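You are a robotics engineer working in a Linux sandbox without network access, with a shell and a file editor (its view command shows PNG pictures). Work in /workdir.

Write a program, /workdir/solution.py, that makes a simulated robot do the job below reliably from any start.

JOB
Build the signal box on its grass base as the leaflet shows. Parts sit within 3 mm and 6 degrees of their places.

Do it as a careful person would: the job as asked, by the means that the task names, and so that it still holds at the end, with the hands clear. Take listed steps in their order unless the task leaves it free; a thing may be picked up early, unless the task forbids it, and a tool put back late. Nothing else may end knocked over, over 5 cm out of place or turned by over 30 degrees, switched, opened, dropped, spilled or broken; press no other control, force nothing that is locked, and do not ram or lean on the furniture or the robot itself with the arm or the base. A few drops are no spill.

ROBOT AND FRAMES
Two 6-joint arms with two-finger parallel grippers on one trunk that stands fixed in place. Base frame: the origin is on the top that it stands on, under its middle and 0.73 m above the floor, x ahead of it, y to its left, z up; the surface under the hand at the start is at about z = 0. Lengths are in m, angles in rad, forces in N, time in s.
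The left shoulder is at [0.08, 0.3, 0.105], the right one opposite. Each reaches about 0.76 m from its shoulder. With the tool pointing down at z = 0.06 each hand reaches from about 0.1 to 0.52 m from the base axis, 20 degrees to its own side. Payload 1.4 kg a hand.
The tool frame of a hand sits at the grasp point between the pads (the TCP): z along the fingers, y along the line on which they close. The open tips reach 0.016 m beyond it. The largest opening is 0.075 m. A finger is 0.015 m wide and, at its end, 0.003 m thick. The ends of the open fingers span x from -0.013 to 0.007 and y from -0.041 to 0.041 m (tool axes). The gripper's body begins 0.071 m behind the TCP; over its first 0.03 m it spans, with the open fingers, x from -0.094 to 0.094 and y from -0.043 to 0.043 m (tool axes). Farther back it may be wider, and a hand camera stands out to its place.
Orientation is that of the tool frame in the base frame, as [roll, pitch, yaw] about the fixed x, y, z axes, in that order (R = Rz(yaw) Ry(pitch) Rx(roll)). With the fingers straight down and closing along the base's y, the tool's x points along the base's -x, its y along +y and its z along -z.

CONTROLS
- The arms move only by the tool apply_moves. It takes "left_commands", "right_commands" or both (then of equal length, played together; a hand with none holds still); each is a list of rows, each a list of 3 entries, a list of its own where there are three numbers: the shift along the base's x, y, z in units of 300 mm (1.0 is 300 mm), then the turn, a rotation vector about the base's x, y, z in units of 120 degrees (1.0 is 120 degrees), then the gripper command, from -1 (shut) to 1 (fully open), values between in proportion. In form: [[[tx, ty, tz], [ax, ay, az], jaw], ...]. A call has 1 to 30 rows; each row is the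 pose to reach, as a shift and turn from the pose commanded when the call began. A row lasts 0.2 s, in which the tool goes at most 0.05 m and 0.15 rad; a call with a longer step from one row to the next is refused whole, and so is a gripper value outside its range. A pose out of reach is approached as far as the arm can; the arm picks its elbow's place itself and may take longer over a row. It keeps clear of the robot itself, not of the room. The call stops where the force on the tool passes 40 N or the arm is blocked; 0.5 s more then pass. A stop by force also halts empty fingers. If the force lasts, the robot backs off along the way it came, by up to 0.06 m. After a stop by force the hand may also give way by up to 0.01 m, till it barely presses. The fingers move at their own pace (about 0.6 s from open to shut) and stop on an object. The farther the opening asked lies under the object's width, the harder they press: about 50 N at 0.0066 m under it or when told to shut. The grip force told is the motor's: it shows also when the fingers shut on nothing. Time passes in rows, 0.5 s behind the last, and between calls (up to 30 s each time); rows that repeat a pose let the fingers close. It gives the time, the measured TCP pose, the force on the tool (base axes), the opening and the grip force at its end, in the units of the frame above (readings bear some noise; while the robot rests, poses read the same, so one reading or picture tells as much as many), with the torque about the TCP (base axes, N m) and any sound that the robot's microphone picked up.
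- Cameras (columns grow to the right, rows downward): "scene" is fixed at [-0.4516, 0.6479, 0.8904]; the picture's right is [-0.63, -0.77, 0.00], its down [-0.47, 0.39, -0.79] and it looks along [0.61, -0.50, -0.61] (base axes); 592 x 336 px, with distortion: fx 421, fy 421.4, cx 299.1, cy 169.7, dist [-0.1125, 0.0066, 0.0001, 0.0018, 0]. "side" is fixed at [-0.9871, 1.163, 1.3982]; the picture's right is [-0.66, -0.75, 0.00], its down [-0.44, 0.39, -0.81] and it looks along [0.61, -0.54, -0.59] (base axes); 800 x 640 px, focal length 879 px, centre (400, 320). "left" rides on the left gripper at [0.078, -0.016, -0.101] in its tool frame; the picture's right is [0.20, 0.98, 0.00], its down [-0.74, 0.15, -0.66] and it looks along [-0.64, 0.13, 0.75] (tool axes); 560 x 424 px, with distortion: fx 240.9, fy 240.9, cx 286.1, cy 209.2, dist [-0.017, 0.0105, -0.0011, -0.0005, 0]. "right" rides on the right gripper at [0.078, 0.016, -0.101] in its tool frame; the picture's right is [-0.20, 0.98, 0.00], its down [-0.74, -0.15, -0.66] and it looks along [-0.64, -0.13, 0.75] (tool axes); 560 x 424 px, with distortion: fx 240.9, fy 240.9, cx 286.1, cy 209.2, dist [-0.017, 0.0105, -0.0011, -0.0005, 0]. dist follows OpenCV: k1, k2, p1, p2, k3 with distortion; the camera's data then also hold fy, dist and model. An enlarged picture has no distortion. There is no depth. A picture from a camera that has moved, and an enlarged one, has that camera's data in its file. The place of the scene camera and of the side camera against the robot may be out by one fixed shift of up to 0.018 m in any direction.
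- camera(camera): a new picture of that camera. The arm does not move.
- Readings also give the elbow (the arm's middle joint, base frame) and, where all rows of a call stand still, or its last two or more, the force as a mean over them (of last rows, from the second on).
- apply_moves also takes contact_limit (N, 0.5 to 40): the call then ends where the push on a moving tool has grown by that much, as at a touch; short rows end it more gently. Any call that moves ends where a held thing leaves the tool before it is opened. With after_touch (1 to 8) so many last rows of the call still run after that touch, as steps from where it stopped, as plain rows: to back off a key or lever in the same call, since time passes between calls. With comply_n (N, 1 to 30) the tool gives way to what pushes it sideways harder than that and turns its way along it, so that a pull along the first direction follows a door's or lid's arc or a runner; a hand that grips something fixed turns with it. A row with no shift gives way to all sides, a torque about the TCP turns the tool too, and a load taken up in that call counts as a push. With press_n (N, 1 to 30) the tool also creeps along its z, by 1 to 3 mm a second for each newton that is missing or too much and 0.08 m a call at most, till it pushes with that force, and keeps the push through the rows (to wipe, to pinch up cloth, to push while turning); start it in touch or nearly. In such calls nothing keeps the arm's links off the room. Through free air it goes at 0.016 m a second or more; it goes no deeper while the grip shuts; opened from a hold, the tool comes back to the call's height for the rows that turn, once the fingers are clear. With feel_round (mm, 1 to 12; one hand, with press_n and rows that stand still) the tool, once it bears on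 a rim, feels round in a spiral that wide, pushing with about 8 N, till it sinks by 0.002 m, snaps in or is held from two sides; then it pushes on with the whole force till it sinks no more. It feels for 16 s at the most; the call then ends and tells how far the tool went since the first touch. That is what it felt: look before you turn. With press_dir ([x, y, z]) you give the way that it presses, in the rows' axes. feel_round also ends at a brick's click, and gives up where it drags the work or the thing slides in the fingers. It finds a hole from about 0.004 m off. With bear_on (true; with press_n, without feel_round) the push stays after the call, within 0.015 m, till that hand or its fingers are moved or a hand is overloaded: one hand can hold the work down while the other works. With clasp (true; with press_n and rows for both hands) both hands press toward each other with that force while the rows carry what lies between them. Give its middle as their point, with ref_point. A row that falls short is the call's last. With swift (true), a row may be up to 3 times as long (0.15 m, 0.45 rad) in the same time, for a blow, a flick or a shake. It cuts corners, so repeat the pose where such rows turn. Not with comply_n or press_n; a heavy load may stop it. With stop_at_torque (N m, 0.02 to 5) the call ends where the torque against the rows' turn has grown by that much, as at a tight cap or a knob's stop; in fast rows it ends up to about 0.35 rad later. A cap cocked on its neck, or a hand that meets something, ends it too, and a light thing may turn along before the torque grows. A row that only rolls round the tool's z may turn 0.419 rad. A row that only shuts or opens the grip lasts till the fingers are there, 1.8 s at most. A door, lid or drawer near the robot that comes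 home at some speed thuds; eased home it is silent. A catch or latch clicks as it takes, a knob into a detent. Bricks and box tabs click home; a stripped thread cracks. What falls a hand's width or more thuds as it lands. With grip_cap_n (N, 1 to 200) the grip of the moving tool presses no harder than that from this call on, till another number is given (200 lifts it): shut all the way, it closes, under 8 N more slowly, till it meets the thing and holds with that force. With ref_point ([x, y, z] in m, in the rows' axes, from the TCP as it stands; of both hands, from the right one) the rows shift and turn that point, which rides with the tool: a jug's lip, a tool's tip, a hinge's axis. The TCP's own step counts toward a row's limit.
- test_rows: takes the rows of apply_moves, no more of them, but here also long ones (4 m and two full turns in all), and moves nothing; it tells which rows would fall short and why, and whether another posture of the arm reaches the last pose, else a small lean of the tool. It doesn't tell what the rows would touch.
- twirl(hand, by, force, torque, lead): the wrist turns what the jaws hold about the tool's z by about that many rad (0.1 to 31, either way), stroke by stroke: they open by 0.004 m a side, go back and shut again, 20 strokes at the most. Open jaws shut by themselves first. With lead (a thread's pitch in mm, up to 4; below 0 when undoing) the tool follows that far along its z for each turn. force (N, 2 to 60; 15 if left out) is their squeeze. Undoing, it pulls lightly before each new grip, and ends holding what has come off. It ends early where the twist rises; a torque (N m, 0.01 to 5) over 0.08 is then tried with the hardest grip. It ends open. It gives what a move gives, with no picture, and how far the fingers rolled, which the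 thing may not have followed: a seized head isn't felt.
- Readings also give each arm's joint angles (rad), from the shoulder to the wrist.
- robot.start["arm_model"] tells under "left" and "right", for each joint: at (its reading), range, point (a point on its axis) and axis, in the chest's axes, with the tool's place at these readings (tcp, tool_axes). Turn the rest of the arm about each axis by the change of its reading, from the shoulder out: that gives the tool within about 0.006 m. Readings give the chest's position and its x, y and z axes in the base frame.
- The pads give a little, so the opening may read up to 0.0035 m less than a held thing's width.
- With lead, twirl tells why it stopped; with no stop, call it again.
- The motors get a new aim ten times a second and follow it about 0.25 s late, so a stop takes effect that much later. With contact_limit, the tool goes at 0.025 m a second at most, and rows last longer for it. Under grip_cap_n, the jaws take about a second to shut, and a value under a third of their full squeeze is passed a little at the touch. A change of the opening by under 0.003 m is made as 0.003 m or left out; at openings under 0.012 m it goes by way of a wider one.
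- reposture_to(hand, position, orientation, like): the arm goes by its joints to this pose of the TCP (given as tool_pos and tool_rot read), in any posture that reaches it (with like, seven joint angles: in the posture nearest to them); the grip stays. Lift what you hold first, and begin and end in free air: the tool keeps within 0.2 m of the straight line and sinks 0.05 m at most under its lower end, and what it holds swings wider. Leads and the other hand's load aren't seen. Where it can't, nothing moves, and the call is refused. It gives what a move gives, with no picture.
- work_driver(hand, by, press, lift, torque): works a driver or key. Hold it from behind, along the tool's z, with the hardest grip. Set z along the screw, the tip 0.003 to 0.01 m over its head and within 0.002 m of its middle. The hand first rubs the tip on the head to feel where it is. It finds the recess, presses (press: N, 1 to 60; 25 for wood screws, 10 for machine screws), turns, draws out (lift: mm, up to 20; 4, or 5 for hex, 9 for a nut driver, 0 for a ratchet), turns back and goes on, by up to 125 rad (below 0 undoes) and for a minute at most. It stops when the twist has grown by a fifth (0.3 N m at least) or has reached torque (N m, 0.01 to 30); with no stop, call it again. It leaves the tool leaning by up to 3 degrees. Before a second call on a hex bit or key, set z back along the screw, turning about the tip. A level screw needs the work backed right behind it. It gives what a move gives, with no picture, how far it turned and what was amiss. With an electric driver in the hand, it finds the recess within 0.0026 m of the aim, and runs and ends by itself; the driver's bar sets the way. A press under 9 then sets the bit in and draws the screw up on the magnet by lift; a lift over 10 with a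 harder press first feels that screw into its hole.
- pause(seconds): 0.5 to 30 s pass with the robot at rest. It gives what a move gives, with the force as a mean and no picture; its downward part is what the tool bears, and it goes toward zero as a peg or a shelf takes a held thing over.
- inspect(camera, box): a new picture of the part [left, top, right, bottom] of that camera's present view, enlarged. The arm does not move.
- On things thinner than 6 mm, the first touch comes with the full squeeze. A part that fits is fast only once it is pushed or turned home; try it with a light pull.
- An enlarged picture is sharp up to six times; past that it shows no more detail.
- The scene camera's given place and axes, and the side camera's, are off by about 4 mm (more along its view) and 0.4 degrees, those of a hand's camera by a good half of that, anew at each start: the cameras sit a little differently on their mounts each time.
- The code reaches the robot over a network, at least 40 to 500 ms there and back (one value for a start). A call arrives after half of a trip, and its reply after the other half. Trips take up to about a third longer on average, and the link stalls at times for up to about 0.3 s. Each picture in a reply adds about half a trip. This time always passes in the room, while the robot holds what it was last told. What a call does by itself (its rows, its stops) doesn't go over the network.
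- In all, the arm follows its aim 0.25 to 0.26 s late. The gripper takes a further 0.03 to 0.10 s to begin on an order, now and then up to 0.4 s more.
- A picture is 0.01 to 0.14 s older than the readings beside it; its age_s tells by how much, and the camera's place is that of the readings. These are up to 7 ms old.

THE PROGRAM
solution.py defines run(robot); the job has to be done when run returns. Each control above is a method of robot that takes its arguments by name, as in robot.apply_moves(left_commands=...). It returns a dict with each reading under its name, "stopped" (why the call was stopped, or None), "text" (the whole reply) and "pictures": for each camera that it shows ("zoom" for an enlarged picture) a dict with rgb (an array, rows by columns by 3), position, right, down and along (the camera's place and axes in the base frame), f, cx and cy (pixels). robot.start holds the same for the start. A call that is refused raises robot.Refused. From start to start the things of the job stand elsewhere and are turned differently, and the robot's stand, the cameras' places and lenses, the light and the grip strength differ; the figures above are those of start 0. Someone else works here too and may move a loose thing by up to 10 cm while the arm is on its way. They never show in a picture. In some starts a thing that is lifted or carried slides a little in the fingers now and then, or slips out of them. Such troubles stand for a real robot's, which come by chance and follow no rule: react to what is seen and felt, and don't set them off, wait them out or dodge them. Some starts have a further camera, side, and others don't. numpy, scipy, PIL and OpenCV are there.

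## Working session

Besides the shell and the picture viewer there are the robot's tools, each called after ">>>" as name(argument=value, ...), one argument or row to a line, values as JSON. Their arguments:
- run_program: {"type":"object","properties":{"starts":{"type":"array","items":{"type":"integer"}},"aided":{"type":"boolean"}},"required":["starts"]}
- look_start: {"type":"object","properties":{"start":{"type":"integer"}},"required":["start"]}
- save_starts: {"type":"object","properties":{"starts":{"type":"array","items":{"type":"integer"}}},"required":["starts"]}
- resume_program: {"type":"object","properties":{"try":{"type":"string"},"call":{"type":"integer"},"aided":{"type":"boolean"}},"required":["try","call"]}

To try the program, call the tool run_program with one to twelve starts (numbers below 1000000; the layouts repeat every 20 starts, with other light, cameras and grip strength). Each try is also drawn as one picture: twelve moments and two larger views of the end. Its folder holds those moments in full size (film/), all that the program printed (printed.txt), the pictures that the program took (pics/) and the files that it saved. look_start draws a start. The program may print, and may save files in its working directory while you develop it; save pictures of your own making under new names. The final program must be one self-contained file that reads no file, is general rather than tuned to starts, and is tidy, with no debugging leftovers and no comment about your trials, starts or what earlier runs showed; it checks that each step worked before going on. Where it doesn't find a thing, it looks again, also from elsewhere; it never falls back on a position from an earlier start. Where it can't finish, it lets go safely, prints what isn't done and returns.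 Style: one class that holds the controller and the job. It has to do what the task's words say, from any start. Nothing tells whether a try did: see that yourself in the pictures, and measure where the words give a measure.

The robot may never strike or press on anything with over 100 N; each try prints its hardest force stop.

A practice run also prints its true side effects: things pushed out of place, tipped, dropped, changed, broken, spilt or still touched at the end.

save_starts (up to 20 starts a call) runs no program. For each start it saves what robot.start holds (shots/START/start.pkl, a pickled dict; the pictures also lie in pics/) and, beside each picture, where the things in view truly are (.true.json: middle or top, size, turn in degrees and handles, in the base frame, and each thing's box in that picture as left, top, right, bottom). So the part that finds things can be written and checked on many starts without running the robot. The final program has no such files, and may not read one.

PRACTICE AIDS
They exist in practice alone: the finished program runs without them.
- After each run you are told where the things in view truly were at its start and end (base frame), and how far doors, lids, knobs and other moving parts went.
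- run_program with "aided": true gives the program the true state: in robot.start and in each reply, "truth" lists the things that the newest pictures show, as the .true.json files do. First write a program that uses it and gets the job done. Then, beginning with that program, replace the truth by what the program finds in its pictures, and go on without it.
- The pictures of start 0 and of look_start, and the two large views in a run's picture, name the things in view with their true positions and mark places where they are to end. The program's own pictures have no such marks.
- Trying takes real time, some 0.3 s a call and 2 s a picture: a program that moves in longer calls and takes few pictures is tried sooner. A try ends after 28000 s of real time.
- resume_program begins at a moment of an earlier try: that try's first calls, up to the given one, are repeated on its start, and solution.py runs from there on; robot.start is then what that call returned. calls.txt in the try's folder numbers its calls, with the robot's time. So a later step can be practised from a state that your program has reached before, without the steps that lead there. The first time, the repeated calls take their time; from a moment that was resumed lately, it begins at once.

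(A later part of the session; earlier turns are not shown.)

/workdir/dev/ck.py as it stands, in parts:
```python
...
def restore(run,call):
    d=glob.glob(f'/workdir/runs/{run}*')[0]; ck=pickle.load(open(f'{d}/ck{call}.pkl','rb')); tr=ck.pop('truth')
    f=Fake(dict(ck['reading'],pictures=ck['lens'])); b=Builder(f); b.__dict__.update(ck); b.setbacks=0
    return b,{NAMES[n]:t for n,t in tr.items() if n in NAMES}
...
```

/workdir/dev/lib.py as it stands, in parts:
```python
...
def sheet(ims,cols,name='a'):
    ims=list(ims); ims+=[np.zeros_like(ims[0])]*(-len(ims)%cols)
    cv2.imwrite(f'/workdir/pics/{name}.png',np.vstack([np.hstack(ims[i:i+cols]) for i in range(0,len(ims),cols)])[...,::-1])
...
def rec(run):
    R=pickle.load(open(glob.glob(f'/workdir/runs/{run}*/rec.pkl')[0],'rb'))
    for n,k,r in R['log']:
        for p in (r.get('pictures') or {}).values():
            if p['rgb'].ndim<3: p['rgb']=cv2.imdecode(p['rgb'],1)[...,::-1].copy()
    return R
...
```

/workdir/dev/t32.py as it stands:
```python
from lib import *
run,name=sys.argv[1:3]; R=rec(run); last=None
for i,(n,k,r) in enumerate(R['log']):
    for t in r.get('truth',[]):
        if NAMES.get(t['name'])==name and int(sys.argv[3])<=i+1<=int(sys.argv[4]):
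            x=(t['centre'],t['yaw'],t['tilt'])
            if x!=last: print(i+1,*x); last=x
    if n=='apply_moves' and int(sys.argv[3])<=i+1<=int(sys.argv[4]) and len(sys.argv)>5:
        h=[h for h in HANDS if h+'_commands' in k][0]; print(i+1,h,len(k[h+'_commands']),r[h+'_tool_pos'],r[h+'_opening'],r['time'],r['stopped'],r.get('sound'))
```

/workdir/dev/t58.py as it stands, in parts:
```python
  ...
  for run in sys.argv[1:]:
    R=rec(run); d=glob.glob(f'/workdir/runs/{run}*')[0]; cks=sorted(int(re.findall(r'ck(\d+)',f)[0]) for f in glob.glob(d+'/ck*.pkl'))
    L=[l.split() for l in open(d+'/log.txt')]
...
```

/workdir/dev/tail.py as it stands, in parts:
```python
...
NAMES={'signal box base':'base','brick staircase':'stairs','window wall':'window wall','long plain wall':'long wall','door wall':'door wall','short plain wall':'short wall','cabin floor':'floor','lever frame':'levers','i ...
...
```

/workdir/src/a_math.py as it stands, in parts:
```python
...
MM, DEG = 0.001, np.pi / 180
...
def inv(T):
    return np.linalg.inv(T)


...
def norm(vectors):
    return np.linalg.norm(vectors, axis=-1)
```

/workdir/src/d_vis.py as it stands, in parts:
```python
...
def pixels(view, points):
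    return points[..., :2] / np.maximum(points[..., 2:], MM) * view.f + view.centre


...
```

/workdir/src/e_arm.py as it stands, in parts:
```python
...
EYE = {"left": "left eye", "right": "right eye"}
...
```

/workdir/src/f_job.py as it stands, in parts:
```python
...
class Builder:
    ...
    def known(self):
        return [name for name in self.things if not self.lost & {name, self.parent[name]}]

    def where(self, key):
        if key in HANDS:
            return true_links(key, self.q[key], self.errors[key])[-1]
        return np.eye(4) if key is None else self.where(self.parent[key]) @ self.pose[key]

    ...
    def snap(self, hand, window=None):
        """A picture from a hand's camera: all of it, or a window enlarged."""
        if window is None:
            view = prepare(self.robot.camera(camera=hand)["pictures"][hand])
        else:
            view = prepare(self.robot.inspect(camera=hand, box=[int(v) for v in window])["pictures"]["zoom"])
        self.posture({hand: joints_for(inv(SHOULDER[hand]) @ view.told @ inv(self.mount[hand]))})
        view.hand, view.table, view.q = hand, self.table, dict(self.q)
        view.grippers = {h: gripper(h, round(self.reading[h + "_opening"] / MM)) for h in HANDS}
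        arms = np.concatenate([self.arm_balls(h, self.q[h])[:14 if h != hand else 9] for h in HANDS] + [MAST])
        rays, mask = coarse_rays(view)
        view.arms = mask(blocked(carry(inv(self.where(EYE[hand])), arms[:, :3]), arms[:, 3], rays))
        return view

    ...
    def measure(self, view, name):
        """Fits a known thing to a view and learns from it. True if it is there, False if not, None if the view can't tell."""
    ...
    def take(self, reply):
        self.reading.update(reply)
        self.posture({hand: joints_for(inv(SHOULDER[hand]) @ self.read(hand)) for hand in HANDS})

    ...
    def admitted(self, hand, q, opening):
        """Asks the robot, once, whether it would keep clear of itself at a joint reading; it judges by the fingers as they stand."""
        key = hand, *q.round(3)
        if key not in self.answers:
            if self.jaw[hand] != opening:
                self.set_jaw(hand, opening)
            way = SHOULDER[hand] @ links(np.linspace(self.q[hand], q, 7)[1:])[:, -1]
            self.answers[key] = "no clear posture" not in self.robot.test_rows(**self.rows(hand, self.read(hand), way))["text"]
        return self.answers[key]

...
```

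>>> run_program(
  starts=[201,212,213,215,209],
  aided=true,
)

```text
start 201: the program ran to its end; ended at 3853 s after 2429 calls; force stops 1, the hardest at 40 N; side effects: none; picture: runs/037_start201/film.png
truly, at the start (base frame, m): signal box base middle [0.282, 0.075, 0.035], turned -5.0 degrees; brick staircase middle [0.354, -0.253, 0.047], turned -90.0 degrees; window wall middle [0.339, 0.437, 0.035], turned -90.0 degrees; long plain wall middle [0.392, 0.437, 0.035], turned -90.0 degrees; door wall middle [0.364, 0.343, 0.035], turned 0.0 degrees; short plain wall middle [0.364, 0.293, 0.035], turned 0.0 degrees; cabin floor middle [0.212, 0.427, 0.025], turned -87.0 degrees; lever frame middle [0.262, 0.307, 0.023], turned -96.0 degrees; iron stove middle [0.105, 0.356, 0.017], turned 1.0 degrees; glazed cabin middle [0.346, -0.106, 0.03], turned 141.0 degrees; slate roof middle [0.202, -0.089, 0.028], turned 90.0 degrees; brick chimney middle [0.45, -0.269, 0.019], turned 180.0 degrees; water butt middle [0.138, -0.195, 0.021], turned 64.0 degrees; signal box roof board middle [0.284, -0.165, 0.013], turned -90.0 degrees; signal box wall board middle [0.284, 0.385, 0.013], turned -90.0 degrees; green plug middle [0.214, 0.854, 0.007], turned -90.0 degrees
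truly, at the end (base frame, m): signal box base middle [0.286, 0.076, 0.035], turned -5.0 degrees; brick staircase middle [0.364, 0.06, 0.055], turned -5.0 degrees; window wall middle [0.284, 0.045, 0.043], turned 175.0 degrees; long plain wall middle [0.289, 0.107, 0.043], turned 175.0 degrees; door wall middle [0.232, 0.08, 0.043], turned -95.0 degrees; short plain wall middle [0.341, 0.071, 0.043], turned -95.0 degrees; cabin floor middle [0.287, 0.075, 0.082], turned -5.0 degrees; lever frame middle [0.277, 0.059, 0.093], turned -5.0 degrees; glazed cabin middle [0.287, 0.076, 0.096], turned -5.0 degrees; slate roof middle [0.288, 0.076, 0.133], turned -5.0 degrees; brick chimney middle [0.323, 0.073, 0.158], turned 176.0 degrees; water butt middle [0.202, 0.061, 0.029], turned -150.0 degrees; signal box wall board middle [0.284, 0.385, 0.013], turned -90.0 degrees; signal box roof board middle [0.284, -0.165, 0.013], turned -90.0 degrees; signal box leaflet middle [0.565, 0.139, 0.133], turned -92.0 degrees
cpu 370 BAD 1 [(1.1, 1, 180, 'chimney')] ['the stairs has slipped out of the fingers', 'no way to take the stove to its place', 'no way to take the stove to its place', 'no way to take the stove to its place', 'no way to take the stove to its place', 'no way to take the stove to its place']

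start 212: the program ran to its end; ended at 1401 s after 598 calls; force stops 0; side effects: none; picture: runs/037_start212/film.png
truly, at the start (base frame, m): signal box base middle [0.24, -0.044, 0.035], turned -134.0 degrees; brick staircase middle [0.404, -0.403, 0.047], turned -90.0 degrees; window wall middle [0.39, 0.284, 0.035], turned -95.0 degrees; long plain wall middle [0.442, 0.279, 0.035], turned -95.0 degrees; door wall middle [0.406, 0.188, 0.035], turned -5.0 degrees; short plain wall middle [0.401, 0.138, 0.035], turned -5.0 degrees; cabin floor middle [0.262, 0.286, 0.025], turned -92.0 degrees; lever frame middle [0.301, 0.161, 0.023], turned -101.0 degrees; iron stove middle [0.223, 0.167, 0.025], turned -95.0 degrees; glazed cabin middle [0.406, -0.242, 0.03], turned -5.0 degrees; slate roof middle [0.262, -0.275, 0.028], turned -86.0 degrees; brick chimney middle [0.395, -0.369, 0.027], turned 83.0 degrees; water butt middle [0.168, -0.468, 0.01], turned -22.0 degrees; signal box wall board middle [0.33, 0.237, 0.013], turned -95.0 degrees; signal box roof board middle [0.334, -0.315, 0.013], turned -90.0 degrees; signal box leaflet middle [0.624, -0.02, 0.133], turned -93.0 degrees
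truly, at the end (base frame, m): signal box base middle [0.24, -0.045, 0.035], turned -134.0 degrees; brick staircase middle [0.179, -0.095, 0.055], turned -135.0 degrees; window wall middle [0.218, -0.023, 0.043], turned -134.0 degrees; long plain wall middle [0.263, -0.066, 0.043], turned -134.0 degrees; door wall middle [0.279, -0.006, 0.043], turned -44.0 degrees; short plain wall middle [0.202, -0.084, 0.043], turned -44.0 degrees; cabin floor middle [0.24, -0.044, 0.082], turned -134.0 degrees; lever frame middle [0.233, -0.027, 0.093], turned -134.0 degrees; iron stove middle [0.225, -0.08, 0.095], turned 123.0 degrees; glazed cabin middle [0.24, -0.044, 0.096], turned -134.0 degrees; slate roof middle [0.241, -0.044, 0.133], turned -134.0 degrees; brick chimney middle [0.216, -0.07, 0.158], turned 46.0 degrees; water butt middle [0.282, 0.029, 0.029], turned 18.0 degrees; signal box roof board middle [0.334, -0.315, 0.013], turned -90.0 degrees; signal box wall board middle [0.33, 0.237, 0.013], turned -95.0 degrees; yellow plug middle [0.348, 0.698, 0.007], turned -90.0 degrees
cpu 241 OK (1.4, 1, 0, 'stairs') []

start 213: the program ran to its end; ended at 1700 s after 1346 calls; force stops 0; side effects: none; picture: runs/037_start213/film.png
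truly, at the start (base frame, m): signal box base middle [0.354, 0.165, 0.035], turned -90.0 degrees; brick staircase middle [0.404, -0.203, 0.047], turned -90.0 degrees; window wall middle [0.384, 0.496, 0.035], turned -86.0 degrees; long plain wall middle [0.437, 0.499, 0.035], turned -86.0 degrees; door wall middle [0.415, 0.404, 0.035], turned 4.0 degrees; short plain wall middle [0.418, 0.354, 0.035], turned 4.0 degrees; cabin floor middle [0.258, 0.478, 0.025], turned -83.0 degrees; lever frame middle [0.316, 0.361, 0.023], turned -92.0 degrees; iron stove middle [0.238, 0.354, 0.025], turned -86.0 degrees; glazed cabin middle [0.43, -0.08, 0.03], turned 97.0 degrees; slate roof middle [0.28, -0.103, 0.028], turned 6.0 degrees; brick chimney middle [0.501, -0.183, 0.019], turned 98.0 degrees; water butt middle [0.124, -0.185, 0.013], turned 7.0 degrees; signal box wall board middle [0.333, 0.44, 0.013], turned -86.0 degrees; signal box roof board middle [0.334, -0.115, 0.013], turned -90.0 degrees; signal box leaflet middle [0.619, 0.127, 0.133], turned -92.0 degrees
truly, at the end (base frame, m): signal box base middle [0.354, 0.165, 0.035], turned -90.0 degrees; brick staircase middle [0.345, 0.085, 0.055], turned -90.0 degrees; window wall middle [0.323, 0.164, 0.043], turned 90.0 degrees; long plain wall middle [0.385, 0.165, 0.043], turned 90.0 degrees; door wall middle [0.354, 0.22, 0.043], turned 0.0 degrees; short plain wall middle [0.353, 0.109, 0.043], turned 0.0 degrees; cabin floor middle [0.353, 0.164, 0.082], turned -90.0 degrees; lever frame middle [0.336, 0.172, 0.093], turned 90.0 degrees; iron stove middle [0.367, 0.129, 0.095], turned -77.0 degrees; glazed cabin middle [0.354, 0.164, 0.096], turned -90.0 degrees; slate roof middle [0.354,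 0.164, 0.133], turned -90.0 degrees; brick chimney middle [0.355, 0.129, 0.158], turned 90.0 degrees; water butt middle [0.332, 0.246, 0.029], turned -90.0 degrees; signal box wall board middle [0.333, 0.44, 0.013], turned -86.0 degrees; signal box leaflet middle [0.619, 0.127, 0.133], turned -92.0 degrees; signal box roof board middle [0.334, -0.115, 0.013], turned -90.0 degrees
cpu 289 OK (1.6, 0, 0, 'butt') ['the fingers were held up on their way down to the butt']

start 215: the program ran to its end; ended at 1670 s after 911 calls; force stops 0; side effects: none; picture: runs/037_start215/film.png
truly, at the start (base frame, m): signal box base middle [0.372, 0.066, 0.035], turned 81.0 degrees; brick staircase middle [0.401, -0.319, 0.047], turned -90.0 degrees; window wall middle [0.389, 0.387, 0.035], turned -90.0 degrees; long plain wall middle [0.442, 0.387, 0.035], turned -90.0 degrees; door wall middle [0.414, 0.293, 0.035], turned 0.0 degrees; short plain wall middle [0.414, 0.243, 0.035], turned 0.0 degrees; cabin floor middle [0.262, 0.377, 0.025], turned -87.0 degrees; lever frame middle [0.312, 0.257, 0.023], turned -96.0 degrees; iron stove middle [0.156, 0.271, 0.017], turned 0.0 degrees; glazed cabin middle [0.407, -0.189, 0.03], turned -93.0 degrees; slate roof middle [0.273, -0.163, 0.028], turned 58.0 degrees; brick chimney middle [0.495, -0.289, 0.019], turned 91.0 degrees; water butt middle [0.151, -0.224, 0.01], turned -89.0 degrees; signal box wall board middle [0.334, 0.335, 0.013], turned -90.0 degrees; signal box roof board middle [0.331, -0.231, 0.013], turned -90.0 degrees; signal box leaflet middle [0.61, 0.086, 0.133], turned -88.0 degrees
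truly, at the end (base frame, m): signal box base middle [0.372, 0.066, 0.035], turned 81.0 degrees; brick staircase middle [0.393, 0.143, 0.055], turned 81.0 degrees; window wall middle [0.403, 0.062, 0.043], turned -99.0 degrees; long plain wall middle [0.341, 0.071, 0.043], turned -99.0 degrees; door wall middle [0.364, 0.012, 0.043], turned -8.0 degrees; short plain wall middle [0.38, 0.121, 0.043], turned -9.0 degrees; cabin floor middle [0.372, 0.066, 0.082], turned 81.0 degrees; lever frame middle [0.387, 0.056, 0.093], turned -99.0 degrees; iron stove middle [0.364, 0.104, 0.095], turned 40.0 degrees; glazed cabin middle [0.372, 0.066, 0.096], turned 81.0 degrees; slate roof middle [0.372, 0.067, 0.133], turned 81.0 degrees; brick chimney middle [0.378, 0.102, 0.158], turned 81.0 degrees; water butt middle [0.382, -0.017, 0.029], turned 155.0 degrees; signal box wall board middle [0.334, 0.335, 0.013], turned -90.0 degrees; signal box roof board middle [0.331, -0.231, 0.013], turned -90.0 degrees; signal box leaflet middle [0.61, 0.086, 0.133], turned -88.0 degrees
cpu 211 OK (2.3, 0, 0, 'butt') []

start 209: the program ran to its end; ended at 1658 s after 676 calls; force stops 0; side effects: none; picture: runs/037_start209/film.png
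truly, at the start (base frame, m): signal box base middle [0.315, 0.061, 0.035], turned -170.0 degrees; brick staircase middle [0.404, -0.303, 0.047], turned -90.0 degrees; window wall middle [0.385, 0.395, 0.035], turned -88.0 degrees; long plain wall middle [0.438, 0.396, 0.035], turned -88.0 degrees; door wall middle [0.413, 0.302, 0.035], turned 2.0 degrees; short plain wall middle [0.415, 0.252, 0.035], turned 2.0 degrees; cabin floor middle [0.259, 0.381, 0.025], turned -85.0 degrees; lever frame middle [0.313, 0.262, 0.023], turned -94.0 degrees; iron stove middle [0.235, 0.258, 0.025], turned -88.0 degrees; glazed cabin middle [0.409, -0.173, 0.03], turned -93.0 degrees; slate roof middle [0.279, -0.205, 0.028], turned 6.0 degrees; brick chimney middle [0.353, -0.374, 0.007], turned -47.0 degrees; water butt middle [0.256, -0.329, 0.021], turned 88.0 degrees; signal box wall board middle [0.332, 0.341, 0.013], turned -88.0 degrees; signal box roof board middle [0.334, -0.215, 0.013], turned -90.0 degrees; signal box leaflet middle [0.613, 0.058, 0.133], turned -88.0 degrees
truly, at the end (base frame, m): signal box base middle [0.316, 0.061, 0.035], turned -170.0 degrees; brick staircase middle [0.236, 0.056, 0.055], turned -170.0 degrees; window wall middle [0.31, 0.092, 0.043], turned 10.0 degrees; long plain wall middle [0.322, 0.031, 0.043], turned -170.0 degrees; door wall middle [0.37, 0.071, 0.043], turned -79.0 degrees; short plain wall middle [0.262, 0.051, 0.043], turned -80.0 degrees; cabin floor middle [0.316, 0.062, 0.082], turned -170.0 degrees; lever frame middle [0.32, 0.081, 0.093], turned 11.0 degrees; iron stove middle [0.283, 0.042, 0.095], turned 39.0 degrees; glazed cabin middle [0.316, 0.062, 0.096], turned -169.0 degrees; slate roof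 middle [0.316, 0.061, 0.133], turned -169.0 degrees; brick chimney middle [0.28, 0.055, 0.158], turned -170.0 degrees; water butt middle [0.393, 0.098, 0.029], turned 175.0 degrees; signal box wall board middle [0.332, 0.341, 0.013], turned -88.0 degrees; signal box roof board middle [0.334, -0.215, 0.013], turned -90.0 degrees; signal box leaflet middle [0.613, 0.058, 0.133], turned -88.0 degrees
cpu 218 OK (2.1, 1, 0, 'levers') ['the roof has slipped out of the fingers', "the roof doesn't go in"]
```

```bash
cd /workdir/runs; grep -E "!!|> fit|plan [a-z ]+(left|right)|search|ends" 037_start201/log.txt | sed 's/^\([0-9]*\) /\1 /' | awk '$1>100' | cut -c1-125 | uniq | awk '{k=$2$3$4$5$6; if(k!=p||$2!="!!")print; p=k}' | head -120
```

```text
239 plan butt right cost 0.3 seat [-0. -0. 29.] dir [-0.09 -0.09 -0.99] w 0.0194 2.9s
250 plan butt right cost 0.0 seat [-0. 0. 29.] dir [-0.09 -0.09 -0.99] w 0.0194 0.0s
271 > fit stairs
271 plan stairs right cost 0.6 seat [0. 5. 45.] dir [0. 0.26 -0.97] w 0.022 0.3s
284 plan stairs right cost 0.2 seat [-1. 6. 45.] dir [-0. 0.26 -0.97] w 0.022 0.0s
285 !! the stairs has slipped out of the fingers
301 search stairs 0.86 [0. -3. 2. 0. 0.]
301 plan stairs right cost 1.0 seat [0. 5. 45.] dir [0. 0.26 -0.97] w 0.022 0.0s
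311 plan stairs right cost 0.2 seat [0. 4. 45.] dir [0. 0.26 -0.97] w 0.022 0.0s
318 plan stairs right cost 0.2 seat [-0. 4. 54.] dir [-0. 0.26 -0.97] w 0.022 0.0s
337 > fit short wall
337 plan short wall left cost 5.0 seat [-5. 0. 58.] dir [0.26 0. -0.97] w 0.005 2.2s
349 plan short wall left cost 2.3 seat [-5. -1. 57.] dir [0.26 -0. -0.97] w 0.005 0.0s
370 > fit long wall
370 plan long wall left cost 0.1 seat [-2. 0. 47.] dir [0.13 0. -0.99] w 0.005 0.3s
383 plan long wall left cost 0.0 seat [-1. 0. 47.] dir [0.13 -0. -0.99] w 0.005 0.0s
404 > fit door wall
404 plan door wall left cost 0.3 seat [-2. 0. 52.] dir [0.13 0. -0.99] w 0.005 0.4s
415 plan door wall left cost 0.3 seat [-2. -1. 50.] dir [0.13 -0. -0.99] w 0.005 0.0s
438 > fit window wall
438 plan window wall left cost 0.1 seat [-2. 0. 39.] dir [0.13 0. -0.99] w 0.005 0.2s
450 plan window wall left cost 0.0 seat [-1. 0. 38.] dir [0.13 -0. -0.99] w 0.005 0.0s
472 > fit floor
472 plan floor left cost 1.8 seat [-5. 15. 34.] dir [0. 0. -1.] w 0.014 0.2s
484 plan floor left cost 0.2 seat [-5. 16. 34.] dir [0. -0. -1.] w 0.014 0.0s
505 > fit stove
505 !! no way to take the stove to its place
1336 plan stove left cost 22.3 spot [6. 6. 40.] dir [-0.27 -0.27 -0.92] w 0.0048 skew 0.33 31.4s
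1347 !! the fingers were held up on their way down to the stove
1608 plan stove left cost 25.6 spot [3. 6. 26.] dir [-0.13 -0.22 -0.97] w 0.015 skew 0.33 35.0s
1621 plan stove left cost 0.2 seat [3. 6. 26.] dir [-0.13 -0.22 -0.97] w 0.015 0.0s
1627 plan stove left cost 6.2 seat [5. 10. 15.] dir [-0.18 -0.3 -0.94] w 0.015 0.1s
1680 plan stove left cost 7.9 seat [6. 12. 9.] dir [-0.18 -0.32 -0.93] w 0.015 0.1s
1769 !! the stove doesn't go in
1771 plan stove left cost 9.4 seat [5. 11. 12.] dir [-0.18 -0.32 -0.93] w 0.015 0.1s
1778 plan stove left cost 9.0 seat [6. 11. 17.] dir [-0.31 -0.52 -0.79] w 0.015 0.1s
1842 !! the stove doesn't go in
1844 plan stove left cost 5.6 seat [6. 11. 18.] dir [-0.31 -0.52 -0.8] w 0.015 0.1s
1865 > fit levers
1865 plan levers left cost 2.3 seat [-1. 0. 21.] dir [0. 0. -1.] w 0.014 0.3s
1877 plan levers left cost 1.1 seat [-1. 0. 21.] dir [-0.01 0. -1.] w 0.014 0.0s
1894 > fit cabin
1894 plan cabin right cost 0.5 seat [1. -36. 41.] dir [0.13 0. -0.99] w 0.004 0.5s
1907 plan cabin right cost 0.4 seat [0. -36. 40.] dir [0.13 -0. -0.99] w 0.004 0.0s
1928 > fit roof
1928 plan roof right cost 5.1 spot [-1. 0. 46.] dir [0. 0. -1.] w 0.014 0.8s
1940 plan roof right cost 4.2 spot [-1. -1. 45.] dir [0. 0. -1.] w 0.014 0.7s
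1958 plan roof left cost 2.3 seat [-4. 0. 45.] dir [0.26 0. -0.97] w 0.014 0.0s
1970 plan roof left cost 0.6 seat [-4. -0. 48.] dir [0.26 -0. -0.97] w 0.014 0.0s
1991 > fit chimney
1991 plan chimney right cost 3.5 seat [0. -5. 31.] dir [0. 0.5 -0.87] w 0.014 0.4s
2003 plan chimney right cost 0.8 seat [1. -4. 31.] dir [0. 0.5 -0.86] w 0.014 0.0s
2004 !! the chimney has slipped out of the fingers
2019 search chimney 0.8 [-0. -2. -6. 0. 179.]
2019 plan chimney right cost 43.9 pass [6. -0. 4.] dir [-0.38 0. 0.92] w 0.014 3.3s
2029 plan chimney left cost 41.2 pass [0. 5. 27.] dir [0. -0.5 -0.87] w 0.014 0.9s
2044 !! the right arm was stopped: stopped in row 12 (right hand): the force on the tool passed its limit at 40 N (the readin
2044 plan chimney left cost 0.9 seat [0. 5. 27.] dir [-0.01 -0.5 -0.86] w 0.014 0.0s
2052 plan chimney left cost 3.5 spot [2. -4. 28.] dir [-0.05 -0.16 -0.99] w 0.014 0.5s
2059 plan chimney left cost 0.3 seat [2. 0. 29.] dir [-0.05 -0.34 -0.94] w 0.014 0.0s
2066 plan chimney left cost 0.8 seat [2. -2. 30.] dir [-0.06 -0.25 -0.97] w 0.014 0.0s
2089 plan chimney left cost 0.4 seat [2. 2. 30.] dir [-0.07 -0.38 -0.92] w 0.014 0.0s
2111 plan chimney left cost 0.5 seat [2. -4. 30.] dir [-0.06 -0.29 -0.96] w 0.014 0.0s
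2118 plan chimney left cost 0.3 seat [2. 0. 29.] dir [-0.06 -0.33 -0.94] w 0.014 0.0s
2141 plan chimney left cost 0.4 seat [2. 2. 38.] dir [-0.04 -0.37 -0.93] w 0.014 0.0s
2148 plan chimney left cost 1.4 seat [1. 3. 26.] dir [-0.04 -0.4 -0.92] w 0.014 0.0s
2159 plan chimney left cost 0.6 seat [2. -2. 31.] dir [-0.04 -0.3 -0.95] w 0.014 0.0s
2171 plan chimney left cost 0.4 seat [1. 1. 34.] dir [-0.02 -0.39 -0.92] w 0.014 0.0s
2226 plan chimney left cost 0.5 seat [1. 3. 29.] dir [-0.01 -0.42 -0.91] w 0.014 0.0s
2281 plan chimney left cost 0.5 seat [1. 2. 35.] dir [-0.01 -0.39 -0.92] w 0.014 0.0s
2351 !! the chimney doesn't go in
2351 plan chimney left cost 0.5 seat [1. 2. 34.] dir [0.01 -0.41 -0.91] w 0.014 0.0s
```

```bash
cd /workdir/runs; awk '$1>=1608 && $1<=1866' 037_start201/log.txt | grep -vE "settle|> plan" | cut -c1-135 | awk 'NR<=62'; cd ../dev; python3 t32.py 037_start201 stove 1600 1866 | awk 'NR%3==0' | tr '\n' ';' | cut -c1-2500
```

```text
1608 plan stove left cost 25.6 spot [3. 6. 26.] dir [-0.13 -0.22 -0.97] w 0.015 skew 0.33 35.0s
1608 > pick stove
1618 reach z 31.5 [-1.7 -0.3 3.] F [0.9 0.5 -0.1] op 21.1
1619 reach z 26.5 [-0.1 0.4 -0.1] F [-0.2 0.1 0.9] op 21.1
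1621 plan stove left cost 0.2 seat [3. 6. 26.] dir [-0.13 -0.22 -0.97] w 0.015 0.0s
1621 > put stove
1627 rel Po Pbo [-3.2 -2.3 80.6] [5.1 -3.2 1.1] err [-0.1 -1.6 7.7] tilt 5
1627 plan stove left cost 6.2 seat [5. 10. 15.] dir [-0.18 -0.3 -0.94] w 0.015 0.1s
1627 > put stove
1634 rel Po Pbo [-0.9 -0.4 68.6] [0. 0.5 -0.6] err [0.6 -0.8 7.7] tilt 1
1638 rel o Pbo [-0.3 -1.3 8.1] [-0.8 0.2 0.4] err [0.4 -1.3 8.3] tilt 1
1642 reach z 90.1 [0.2 -2.3 11.] F [-1. 0.5 3.4] op 14.3 stopped in row 5 (left hand): the force
1643 FEEL [0.04 4.23 -0.98] None time: 1655.7 left_tool_pos: [0.3211, 0.1003, 0.1019] left_tool_rot: [-3.136, -0.436, -1.651] left_ft_f
1644 reach z 90.1 [0.3 0.4 11.] F [1.4 -0.3 3.3] op 14.3 stopped in row 4 (left hand): the force
1646 rel o Pbo [-0.1 -0.4 8.4] [-3.2 0.9 0.1] err [0.1 -0.6 8.5] tilt 3
1650 rel o Pbo [0.6 -1.1 7.8] [-0. -0.2 -0.1] err [0.2 -1.7 8.] tilt 1
1655 reach z 89.8 [0.7 -1.6 11.5] F [-0.8 0.5 4.1] op 14.3 stopped in row 5 (left hand): the force
1656 FEEL [-0.01 4.03 -1.67] None time: 1697.4 left_tool_pos: [0.3214, 0.1009, 0.1014] left_tool_rot: [-3.133, -0.45, -1.663] left_ft_f
1657 reach z 89.8 [0. -0.4 11.] F [1.2 1. 3.4] op 14.3 stopped in row 5 (left hand): the force
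1659 rel o Pbo [-0.4 -0.8 8.5] [-3.9 0.5 -0.4] err [-0.2 -0.8 8.6] tilt 3
1664 rel o bo [0.3 -0.7 7.8] [-0.4 0.2 0.3] err [0.8 -1.2 7.9] tilt 0
1669 reach z 89.7 [0.3 -2.2 11.3] F [0. 1.1 1.5] op 14.3 stopped in row 5 (left hand): the force
1670 FEEL [0.48 3.93 -1.38] None time: 1742.2 left_tool_pos: [0.3214, 0.1005, 0.1014] left_tool_rot: [-3.137, -0.459, -1.66] left_ft_fo
1671 reach z 89.7 [0.3 -1.1 11.1] F [1. 0.1 3.1] op 14.3 stopped in row 5 (left hand): the force
1673 rel Po Pbo [-0.9 -1.8 14.2] [-4. 1.4 0.4] err [0. -1.6 14.3] tilt 3
1679 rel o Pbo [-0.8 -2.6 11.2] [-0.1 0.1 0.2] err [1.1 -4. 12.3] tilt 1
1680 plan stove left cost 7.9 seat [6. 12. 9.] dir [-0.18 -0.32 -0.93] w 0.015 0.1s
1680 > put stove
1687 rel Po Pbo [1.6 4.2 62.7] [1.7 -1.1 0.3] err [0.2 -2.5 8.9] tilt 2
1691 rel o Pbo [-0.6 -1.4 8.6] [-1.2 0.5 -0.1] err [0.3 -3.4 8.7] tilt 1
1696 reach z 88.8 [-0. -1.8 11.7] F [-1.1 1.2 1.2] op 14.3 stopped in row 5 (left hand): the force
1697 FEEL [-0.6 1.25 -1.15] None time: 1817.9 left_tool_pos: [0.3233, 0.097, 0.1021] left_tool_rot: [-3.124, -0.464, -1.934] left_ft_fo
1698 reach z 88.8 [-1.1 -2.3 11.4] F [0.3 0.4 2.9] op 14.3 stopped in row 5 (left hand): the force
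1700 rel o Pbo [-1.1 -2.3 8.8] [-3.4 0.2 -0.] err [0.6 -1.8 9.] tilt 3
1705 rel o Pbo [-0.3 -1.5 8.3] [-0.5 0. -0.] err [0.5 -2.8 8.5] tilt 1
1709 reach z 88.4 [-0.5 -2.1 12.] F [-0.2 0.5 2.5] op 14.3 stopped in row 5 (left hand): the force
1710 FEEL [-0.21 2.7 -1.05] None time: 1859.2 left_tool_pos: [0.3232, 0.0981, 0.1019] left_tool_rot: [-3.117, -0.468, -1.92] left_ft_fo
1711 reach z 88.4 [-0.9 -1.8 11.9] F [1.5 0.7 3.9] op 14.3 stopped in row 6 (left hand): the force
1712 obs r zoom stairs window floor stove(MISS)
1713 rel o Pbo [-1.3 -2. 9.2] [-3.2 0.8 0.6] err [0.6 -2.7 9.3] tilt 2
1717 rel o Pbo [-0.5 -1.5 8.2] [-0.6 0.4 0.] err [0.4 -2.8 8.3] tilt 1
1722 reach z 88.2 [0.1 -1.9 12.3] F [-0.1 0.1 2.6] op 14.3 stopped in row 4 (left hand): the force
1723 FEEL [0.12 3.42 -1.31] None time: 1901.0 left_tool_pos: [0.3241, 0.0989, 0.1017] left_tool_rot: [-3.128, -0.478, -1.937] left_ft_f
1724 reach z 88.2 [0.4 0.1 11.9] F [-0.5 -0.5 -1.3] op 14.3 stopped in row 3 (left hand): the force
1726 rel o Pbo [-0.8 -1.2 10.] [-4.1 1. -0.2] err [0.9 -1.4 10.2] tilt 3
1732 rel o bo [-0.2 -2.1 8.8] [-0.9 0.2 0.2] err [0.7 -2.2 9.] tilt 5
1737 reach z 88.3 [-1.5 -4.6 13.] F [-1.5 0.7 1.2] op 14.3 stopped in row 6 (left hand): the force
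1738 FEEL [-1.1 0.1 -1.49] None time: 1947.8 left_tool_pos: [0.3222, 0.0941, 0.102] left_tool_rot: [-3.124, -0.485, -1.918] left_ft_for
1739 reach z 88.3 [-2.1 -5.8 12.5] F [0.3 0.2 2.8] op 14.3 stopped in row 6 (left hand): the force
1740 obs r zoom stairs window floor stove(MISS)
1741 rel o bo [-2.2 -4.9 9.4] [-4. 1.2 0.6] err [0.2 -1.4 8.6] tilt 12
1745 obs r zoom stairs window floor stove(MISS)
1746 rel o bo [-1. -2.5 9.4] [-1. 0.3 -0.1] err [0.9 -0.7 8.6] tilt 15
1751 reach z 88.2 [-1.2 -4.5 12.7] F [0.1 0. 3.1] op 14.3 stopped in row 6 (left hand): the force
1752 FEEL [-0.41 -0.38 -1.46] None time: 1992.5 left_tool_pos: [0.3226, 0.0936, 0.1017] left_tool_rot: [3.138, -0.491, -1.92] left_ft_f
1753 reach z 88.2 [-2. -6.4 12.4] F [1.3 2.2 3.4] op 14.3 stopped in row 6 (left hand): the force
1755 rel o bo [-1.8 -4.3 9.5] [-3.9 1.3 0.5] err [0.9 -1.3 8.6] tilt 12
1759 obs r zoom stairs window floor stove(MISS)
1760 rel o bo [-0.8 -2.5 8.9] [-0.5 0.2 -0.4] err [0.7 -1.2 8.3] tilt 15
1765 reach z 88.2 [-0.2 -2.8 12.9] F [0. 0.3 1.5] op 14.3 stopped in row 5 (left hand): the force
1766 FEEL [-0.17 0.48 -1.87] None time: 2036.9 left_tool_pos: [0.3234, 0.0955, 0.1017] left_tool_rot: [3.14, -0.483, -1.909] left_ft_fo
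1767 reach z 88.2 [-0.6 -3.9 12.1] F [-0.2 -0.2 2.1] op 14.3 stopped in row 5 (left hand): the force
1618 [0.103, 0.355, 0.017] 2.0 0;1622 [0.316, 0.084, 0.168] 70.0 5;1635 [0.317, 0.086, 0.099] 84.0 2;1640 [0.321, 0.086, 0.098] 85.0 2;1643 [0.319, 0.087, 0.095] 85.0 4;1648 [0.32, 0.087, 0.095] 84.0 1;1654 [0.319, 0.087, 0.095] 84.0 1;1660 [0.316, 0.087, 0.099] 84.0 0;1665 [0.319, 0.087, 0.095] 84.0 1;1668 [0.319, 0.087, 0.094] 84.0 0;1671 [0.319, 0.087, 0.095] 84.0 3;1676 [0.319, 0.085, 0.094] 83.0 1;1681 [0.316, 0.096, 0.114] 84.0 5;1688 [0.317, 0.086, 0.098] 69.0 2;1693 [0.317, 0.086, 0.099] 69.0 1;1696 [0.319, 0.086, 0.095] 69.0 1;1701 [0.317, 0.088, 0.099] 68.0 1;1707 [0.319, 0.086, 0.095] 68.0 1;1711 [0.318, 0.086, 0.095] 69.0 2;1723 [0.318, 0.086, 0.095] 68.0 3;1729 [0.319, 0.085, 0.095] 69.0 5;1735 [0.319, 0.085, 0.097] 69.0 11;1738 [0.318, 0.082, 0.095] 70.0 12;1743 [0.318, 0.083, 0.096] 68.0 15;1749 [0.319, 0.086, 0.097] 69.0 15;1752 [0.317, 0.082, 0.095] 69.0 12;1756 [0.318, 0.084, 0.098] 68.0 15;1760 [0.318, 0.083, 0.096] 68.0 15;1764 [0.318, 0.084, 0.096] 69.0 15;1767 [0.318, 0.083, 0.096] 69.0 12;1773 [0.318, 0.087, 0.155] 68.0 16;1783 [0.318, 0.085, 0.162] 69.0 2;1790 [0.319, 0.083, 0.097] 69.0 1;1794 [0.322, 0.087, 0.098] 66.0 7;1799 [0.319, 0.086, 0.101] 69.0 1;1804 [0.32, 0.085, 0.099] 69.0 1;1809 [0.322, 0.088, 0.097] 68.0 5;1816 [0.32, 0.086, 0.102] 69.0 0;1819 [0.321, 0.087, 0.097] 69.0 3;1826 [0.321, 0.086, 0.104] 69.0 0;1829 [0.323, 0.09, 0.097] 68.0 6;1834 [0.32, 0.087, 0.102] 69.0 1;1839 [0.323, 0.09, 0.097] 69.0 5;1843 [0.325, 0.09, 0.153] 69.0 5;1852 [0.321, 0.088, 0.098] 84.0 1;1857 [0.323, 0.088, 0.098] 84.0 0;1862 [0.321, 0.087, 0.095] 84.0 0;
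```

```bash
cd /workdir/dev; cat rm.py; awk '$1>=1620 && $1<=1634' ../runs/037_start201/calls.txt | tr '\n' ';'
```

```text
# replay measurements: rm.py run ckcall lastcall [draw calls...]
from ck import *
from rp import draw
run,c0,c1=sys.argv[1],int(sys.argv[2]),int(sys.argv[3]); b,tr=restore(run,c0); R=rec(run); off=int(os.environ.get('OFF',0)); ims=[]; show=list(map(int,sys.argv[4:]))
A=align; last={}
def align(view,scene,prior,rng):
    f=A(view,scene,prior,rng); last.setdefault('fits',[]).append(None if f is None else '%.2f/%d'%(f.quality,f.edge.contrast.sum())); return f
import lib; lib.align=align
for h in HANDS:
    if b.load(h): b.loosen(b.load(h),.04*b.doubt(b.load(h)))
for i in range(c0,c1):
    n,k,r=R['log'][i-off]
    for t in r.get('truth',[]):
        if t['name'] in NAMES: tr[NAMES[t['name']]]=t
    if n=='apply_moves': b.take(r); continue
    h=k['camera']; b.robot.camera=b.robot.inspect=lambda **k:r
    v=b.snap(h,k.get('box')); print(i+1,h,k.get('box'),'q',b.q[h]); before=b.scene(v)
    for name in filter(b.kit.__contains__,b.known()):
        last.clear(); T0=b.relate(EYE[h],name)[0]; L=b.loosen; lo=[]; b.loosen=lambda *a:(lo.append(1),L(*a)); t=b.measure(v,name); b.loosen=L
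        if last:
            d=twist_of(inv(T0)@b.relate(EYE[h],name)[0]); e=[(carry(inv(b.where('base'))@b.where(x),b.kit[x].middle[None])[0]-(inv(true_of(tr['base']))@np.r_[tr[x]['centre'],1])[:3])*1000 for x in map(b.load,HANDS) if x]
            print('   ',name,t,last['fits'],'step',(d[:3]*1000).round(1),np.degrees(d[3:]).round(1),'LOOSE'*len(lo),'held err',*np.round(e,1))
    if i+1 in show: ims+=[cv2.resize(draw(b,v,[(s.solid,T) for s,T in sc if hasattr(s,'solid')]),(640,484)) for sc in (before,b.scene(v))]
if ims: sheet(ims,2)
1620 1586.3 s apply_moves;1621 1590.3 s apply_moves;1622 1596.3 s apply_moves;1623 1596.5 s camera;1624 1597.1 s inspect;1625 1601.6 s apply_moves;1626 1601.9 s inspect;1627 1602.5 s inspect;1628 1607.0 s apply_moves;1629 1609.0 s apply_moves;1630 1609.3 s camera;1631 1609.9 s inspect;1632 1616.3 s apply_moves;1633 1616.5 s inspect;1634 1617.2 s inspect;
```

```bash
cd /workdir/dev; python3 rm.py 037_start201 1621 1634 1624 1626 1627 2>&1 | grep -E "^[0-9]|stove" | cut -c1-150
```

```text
1623 left None q [-0.4   0.17  1.27  1.69 -0.3  -1.64]
    stove True ['0.70/26'] step [-0.5 -1.2 -0.3] [-0.   0.8  0.8]  held err [ 0.4  1.6 -2.6]
1624 left [154, 0, 479, 246] q [-0.4   0.17  1.27  1.69 -0.3  -1.64]
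    stove True ['0.66/34'] step [ 0.  -0.1 -0. ] [ 0.1 -0.8 -0.4]  held err [ 0.4  1.4 -2.6]
1626 right [308, 0, 560, 190] q [ 0.45 -0.07  1.89  0.79  0.59  0.98]
    stove True ['0.70/52'] step [-0.3 -0.5  2.8] [1.1 0.3 0.9]  held err [0.7 1.3 0.5]
1627 left [173, 99, 395, 267] q [-0.4   0.18  1.27  1.69 -0.3  -1.64]
    stove True ['0.57/36', '0.90/35'] step [-0.5 -1.5  7.8] [ 3.9 -3.  -0.7] LOOSE held err [-0.1 -1.7  7.8]
1630 left None q [-0.34  0.05  1.5   1.51 -0.39 -1.84]
    stove True ['0.78/23'] step [-0.  -0.1  0. ] [ 0. -0.  0.]  held err [ 0.7 -0.5  7.8]
1631 left [163, 0, 497, 252] q [-0.34  0.05  1.5   1.51 -0.39 -1.84]
    stove True ['0.83/31'] step [ 0.  -0.1  0.2] [ 0. -0. -0.]  held err [ 0.7 -0.7  7.6]
1633 right [109, 79, 308, 229] q [ 1.45 -0.19  1.93  0.73 -0.54 -0.72]
    stove True ['0.19/17', '0.69/31'] step [ 1.   1.8 -7.4] [ 1.4 -0.9 -0.1] LOOSE held err [0.9 0.7 0.6]
1634 left [176, 106, 396, 272] q [-0.34  0.05  1.5   1.51 -0.39 -1.84]
    stove True ['0.66/37'] step [-1.2 -1.1  0.1] [-4.5  2.2 -0. ]  held err [-0.1  0.9  0.1]
```

View /workdir/pics/a.png

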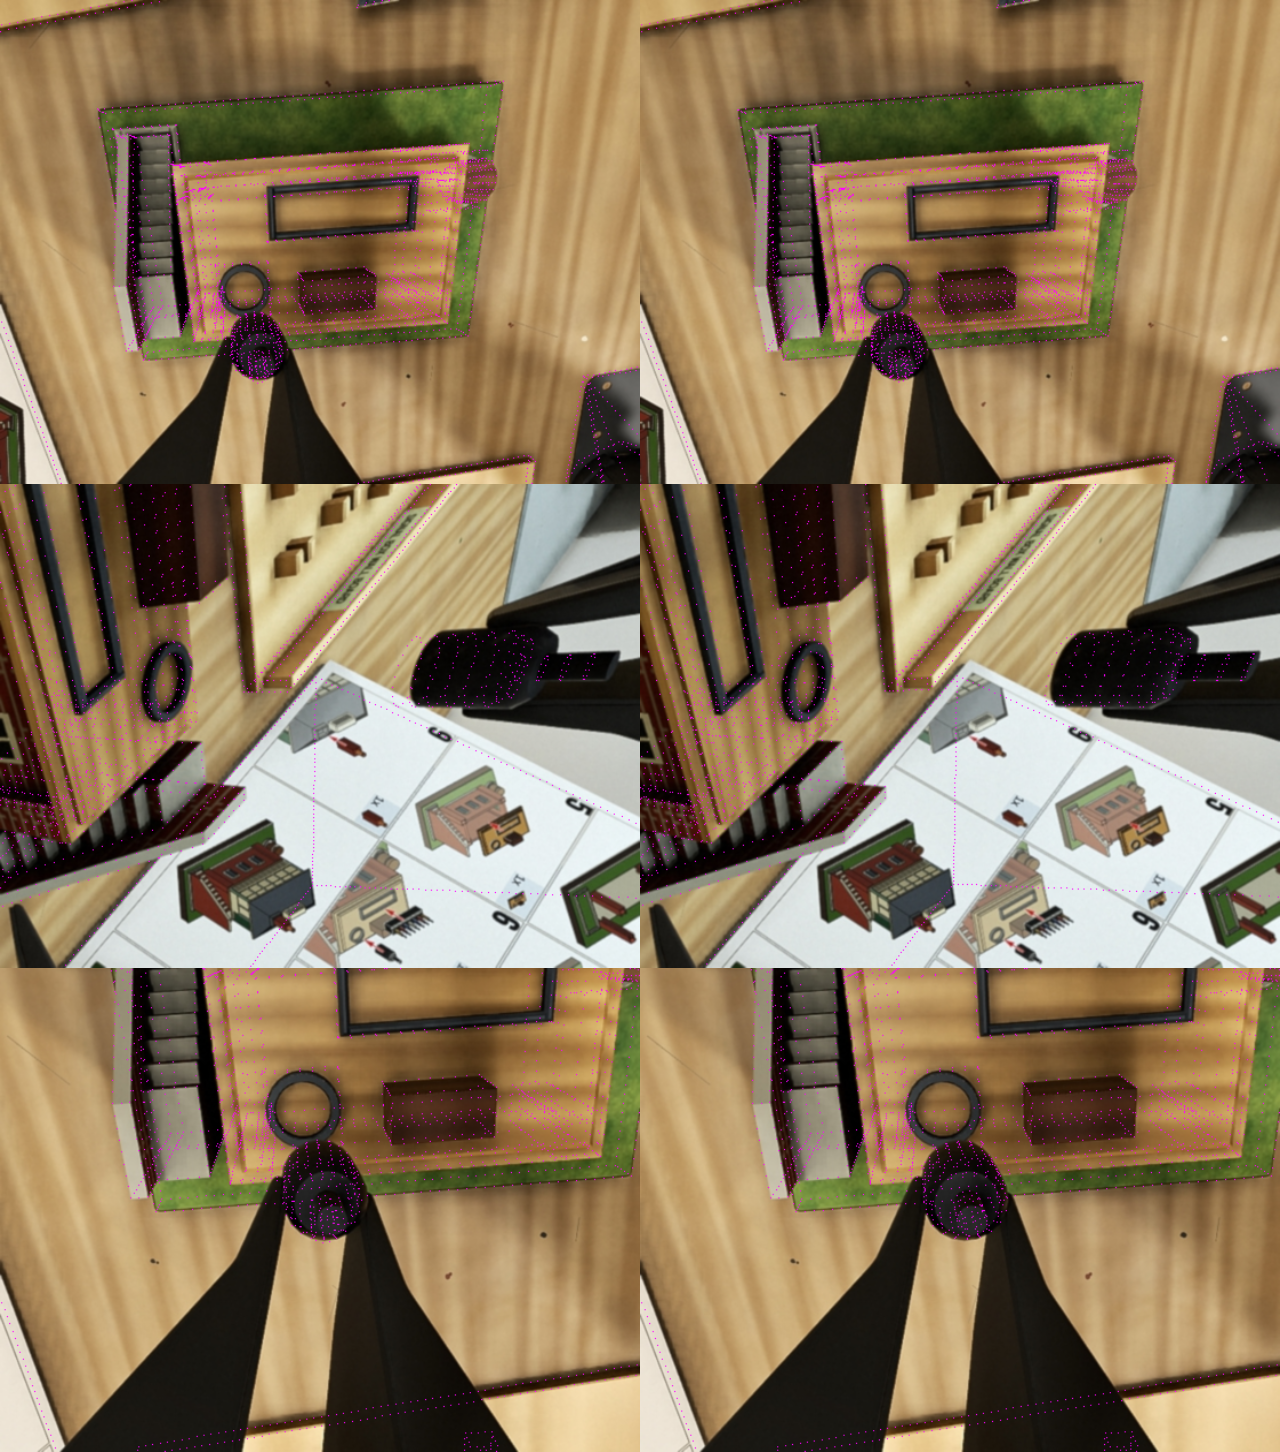

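```bash
cd /workdir/dev; cat > t63.py <<'E'
from t58 import *
from rp import draw
ims=[]; name=sys.argv[1]
for run in sys.argv[2:]:
    R=rec(run); d=glob.glob(f'/workdir/runs/{run}*')[0]; L=[l.split() for l in open(d+'/log.txt')]
    M=[int(l[0]) for l in L if l[1:4]==['>','put',name]][0]; b,tr=restore(run,M); N=[int(l[0]) for l in L if l[1]=='rel' and int(l[0])>M][0]; print([t['size'] for t in R['log'][M-1][2]['truth'] if NAMES.get(t['name'])==name],b.reading[b.parent[name]+'_opening'])
    for i in range(M,N):
        n,k,r=R['log'][i]
        if n=='apply_moves': b.take(r); continue
        if n=='test_rows': continue
        b.robot.camera=b.robot.inspect=lambda **k:r; v=b.snap(k['camera'],k.get('box'))
        for x in filter(b.kit.__contains__,b.known()): b.measure(v,x)
        if i==N-2:
            T=inv(b.where(EYE[v.hand]))@b.where(name); ey=np.cross(T[:3,2],T[:3,3]); ey/=norm(ey); U,Z=np.meshgrid(np.arange(-14,14,.1),np.arange(42,-5,-.1))
            P=T[:3,3]+(U[...,None]*ey+Z[...,None]*T[:3,2])*MM; im=cv2.remap(v.image,pixels(v,P).astype('f4'),None,cv2.INTER_CUBIC); im=(255*(im.clip(0,255)/255)**.6).astype('u1')
            for u in (-7.5,7.5,-2.4,2.4): im[::4,int((u+14)*10)]=(255,0,255)
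            for z in (0,18.2,21.8,33): im[int((42-z)*10),::4]=(0,255,0)
            cv2.putText(im,'%d'%np.degrees(np.arcsin(-T[:3,2]@T[:3,3]/norm(T[:3,3]))),(4,20),0,.7,(0,255,255),2); ims.append(im)
sheet(ims,5)
E
python3 t63.py stove 037_start201 037_start212 037_start213 037_start215 037_start209 035_start123 035_start124 035_start126 035_start134 035_start130 2>&1 | tail
```

```text
[[0.015, 0.015, 0.033]] 0.0143
[[0.015, 0.015, 0.033]] 0.0144
[[0.015, 0.015, 0.033]] 0.0145
[[0.015, 0.015, 0.033]] 0.0143
[[0.015, 0.015, 0.033]] 0.0146
[[0.015, 0.015, 0.033]] 0.0144
[[0.015, 0.015, 0.033]] 0.0144
[[0.015, 0.015, 0.033]] 0.0144
[[0.015, 0.015, 0.033]] 0.0144
[[0.015, 0.015, 0.033]] 0.0143
```

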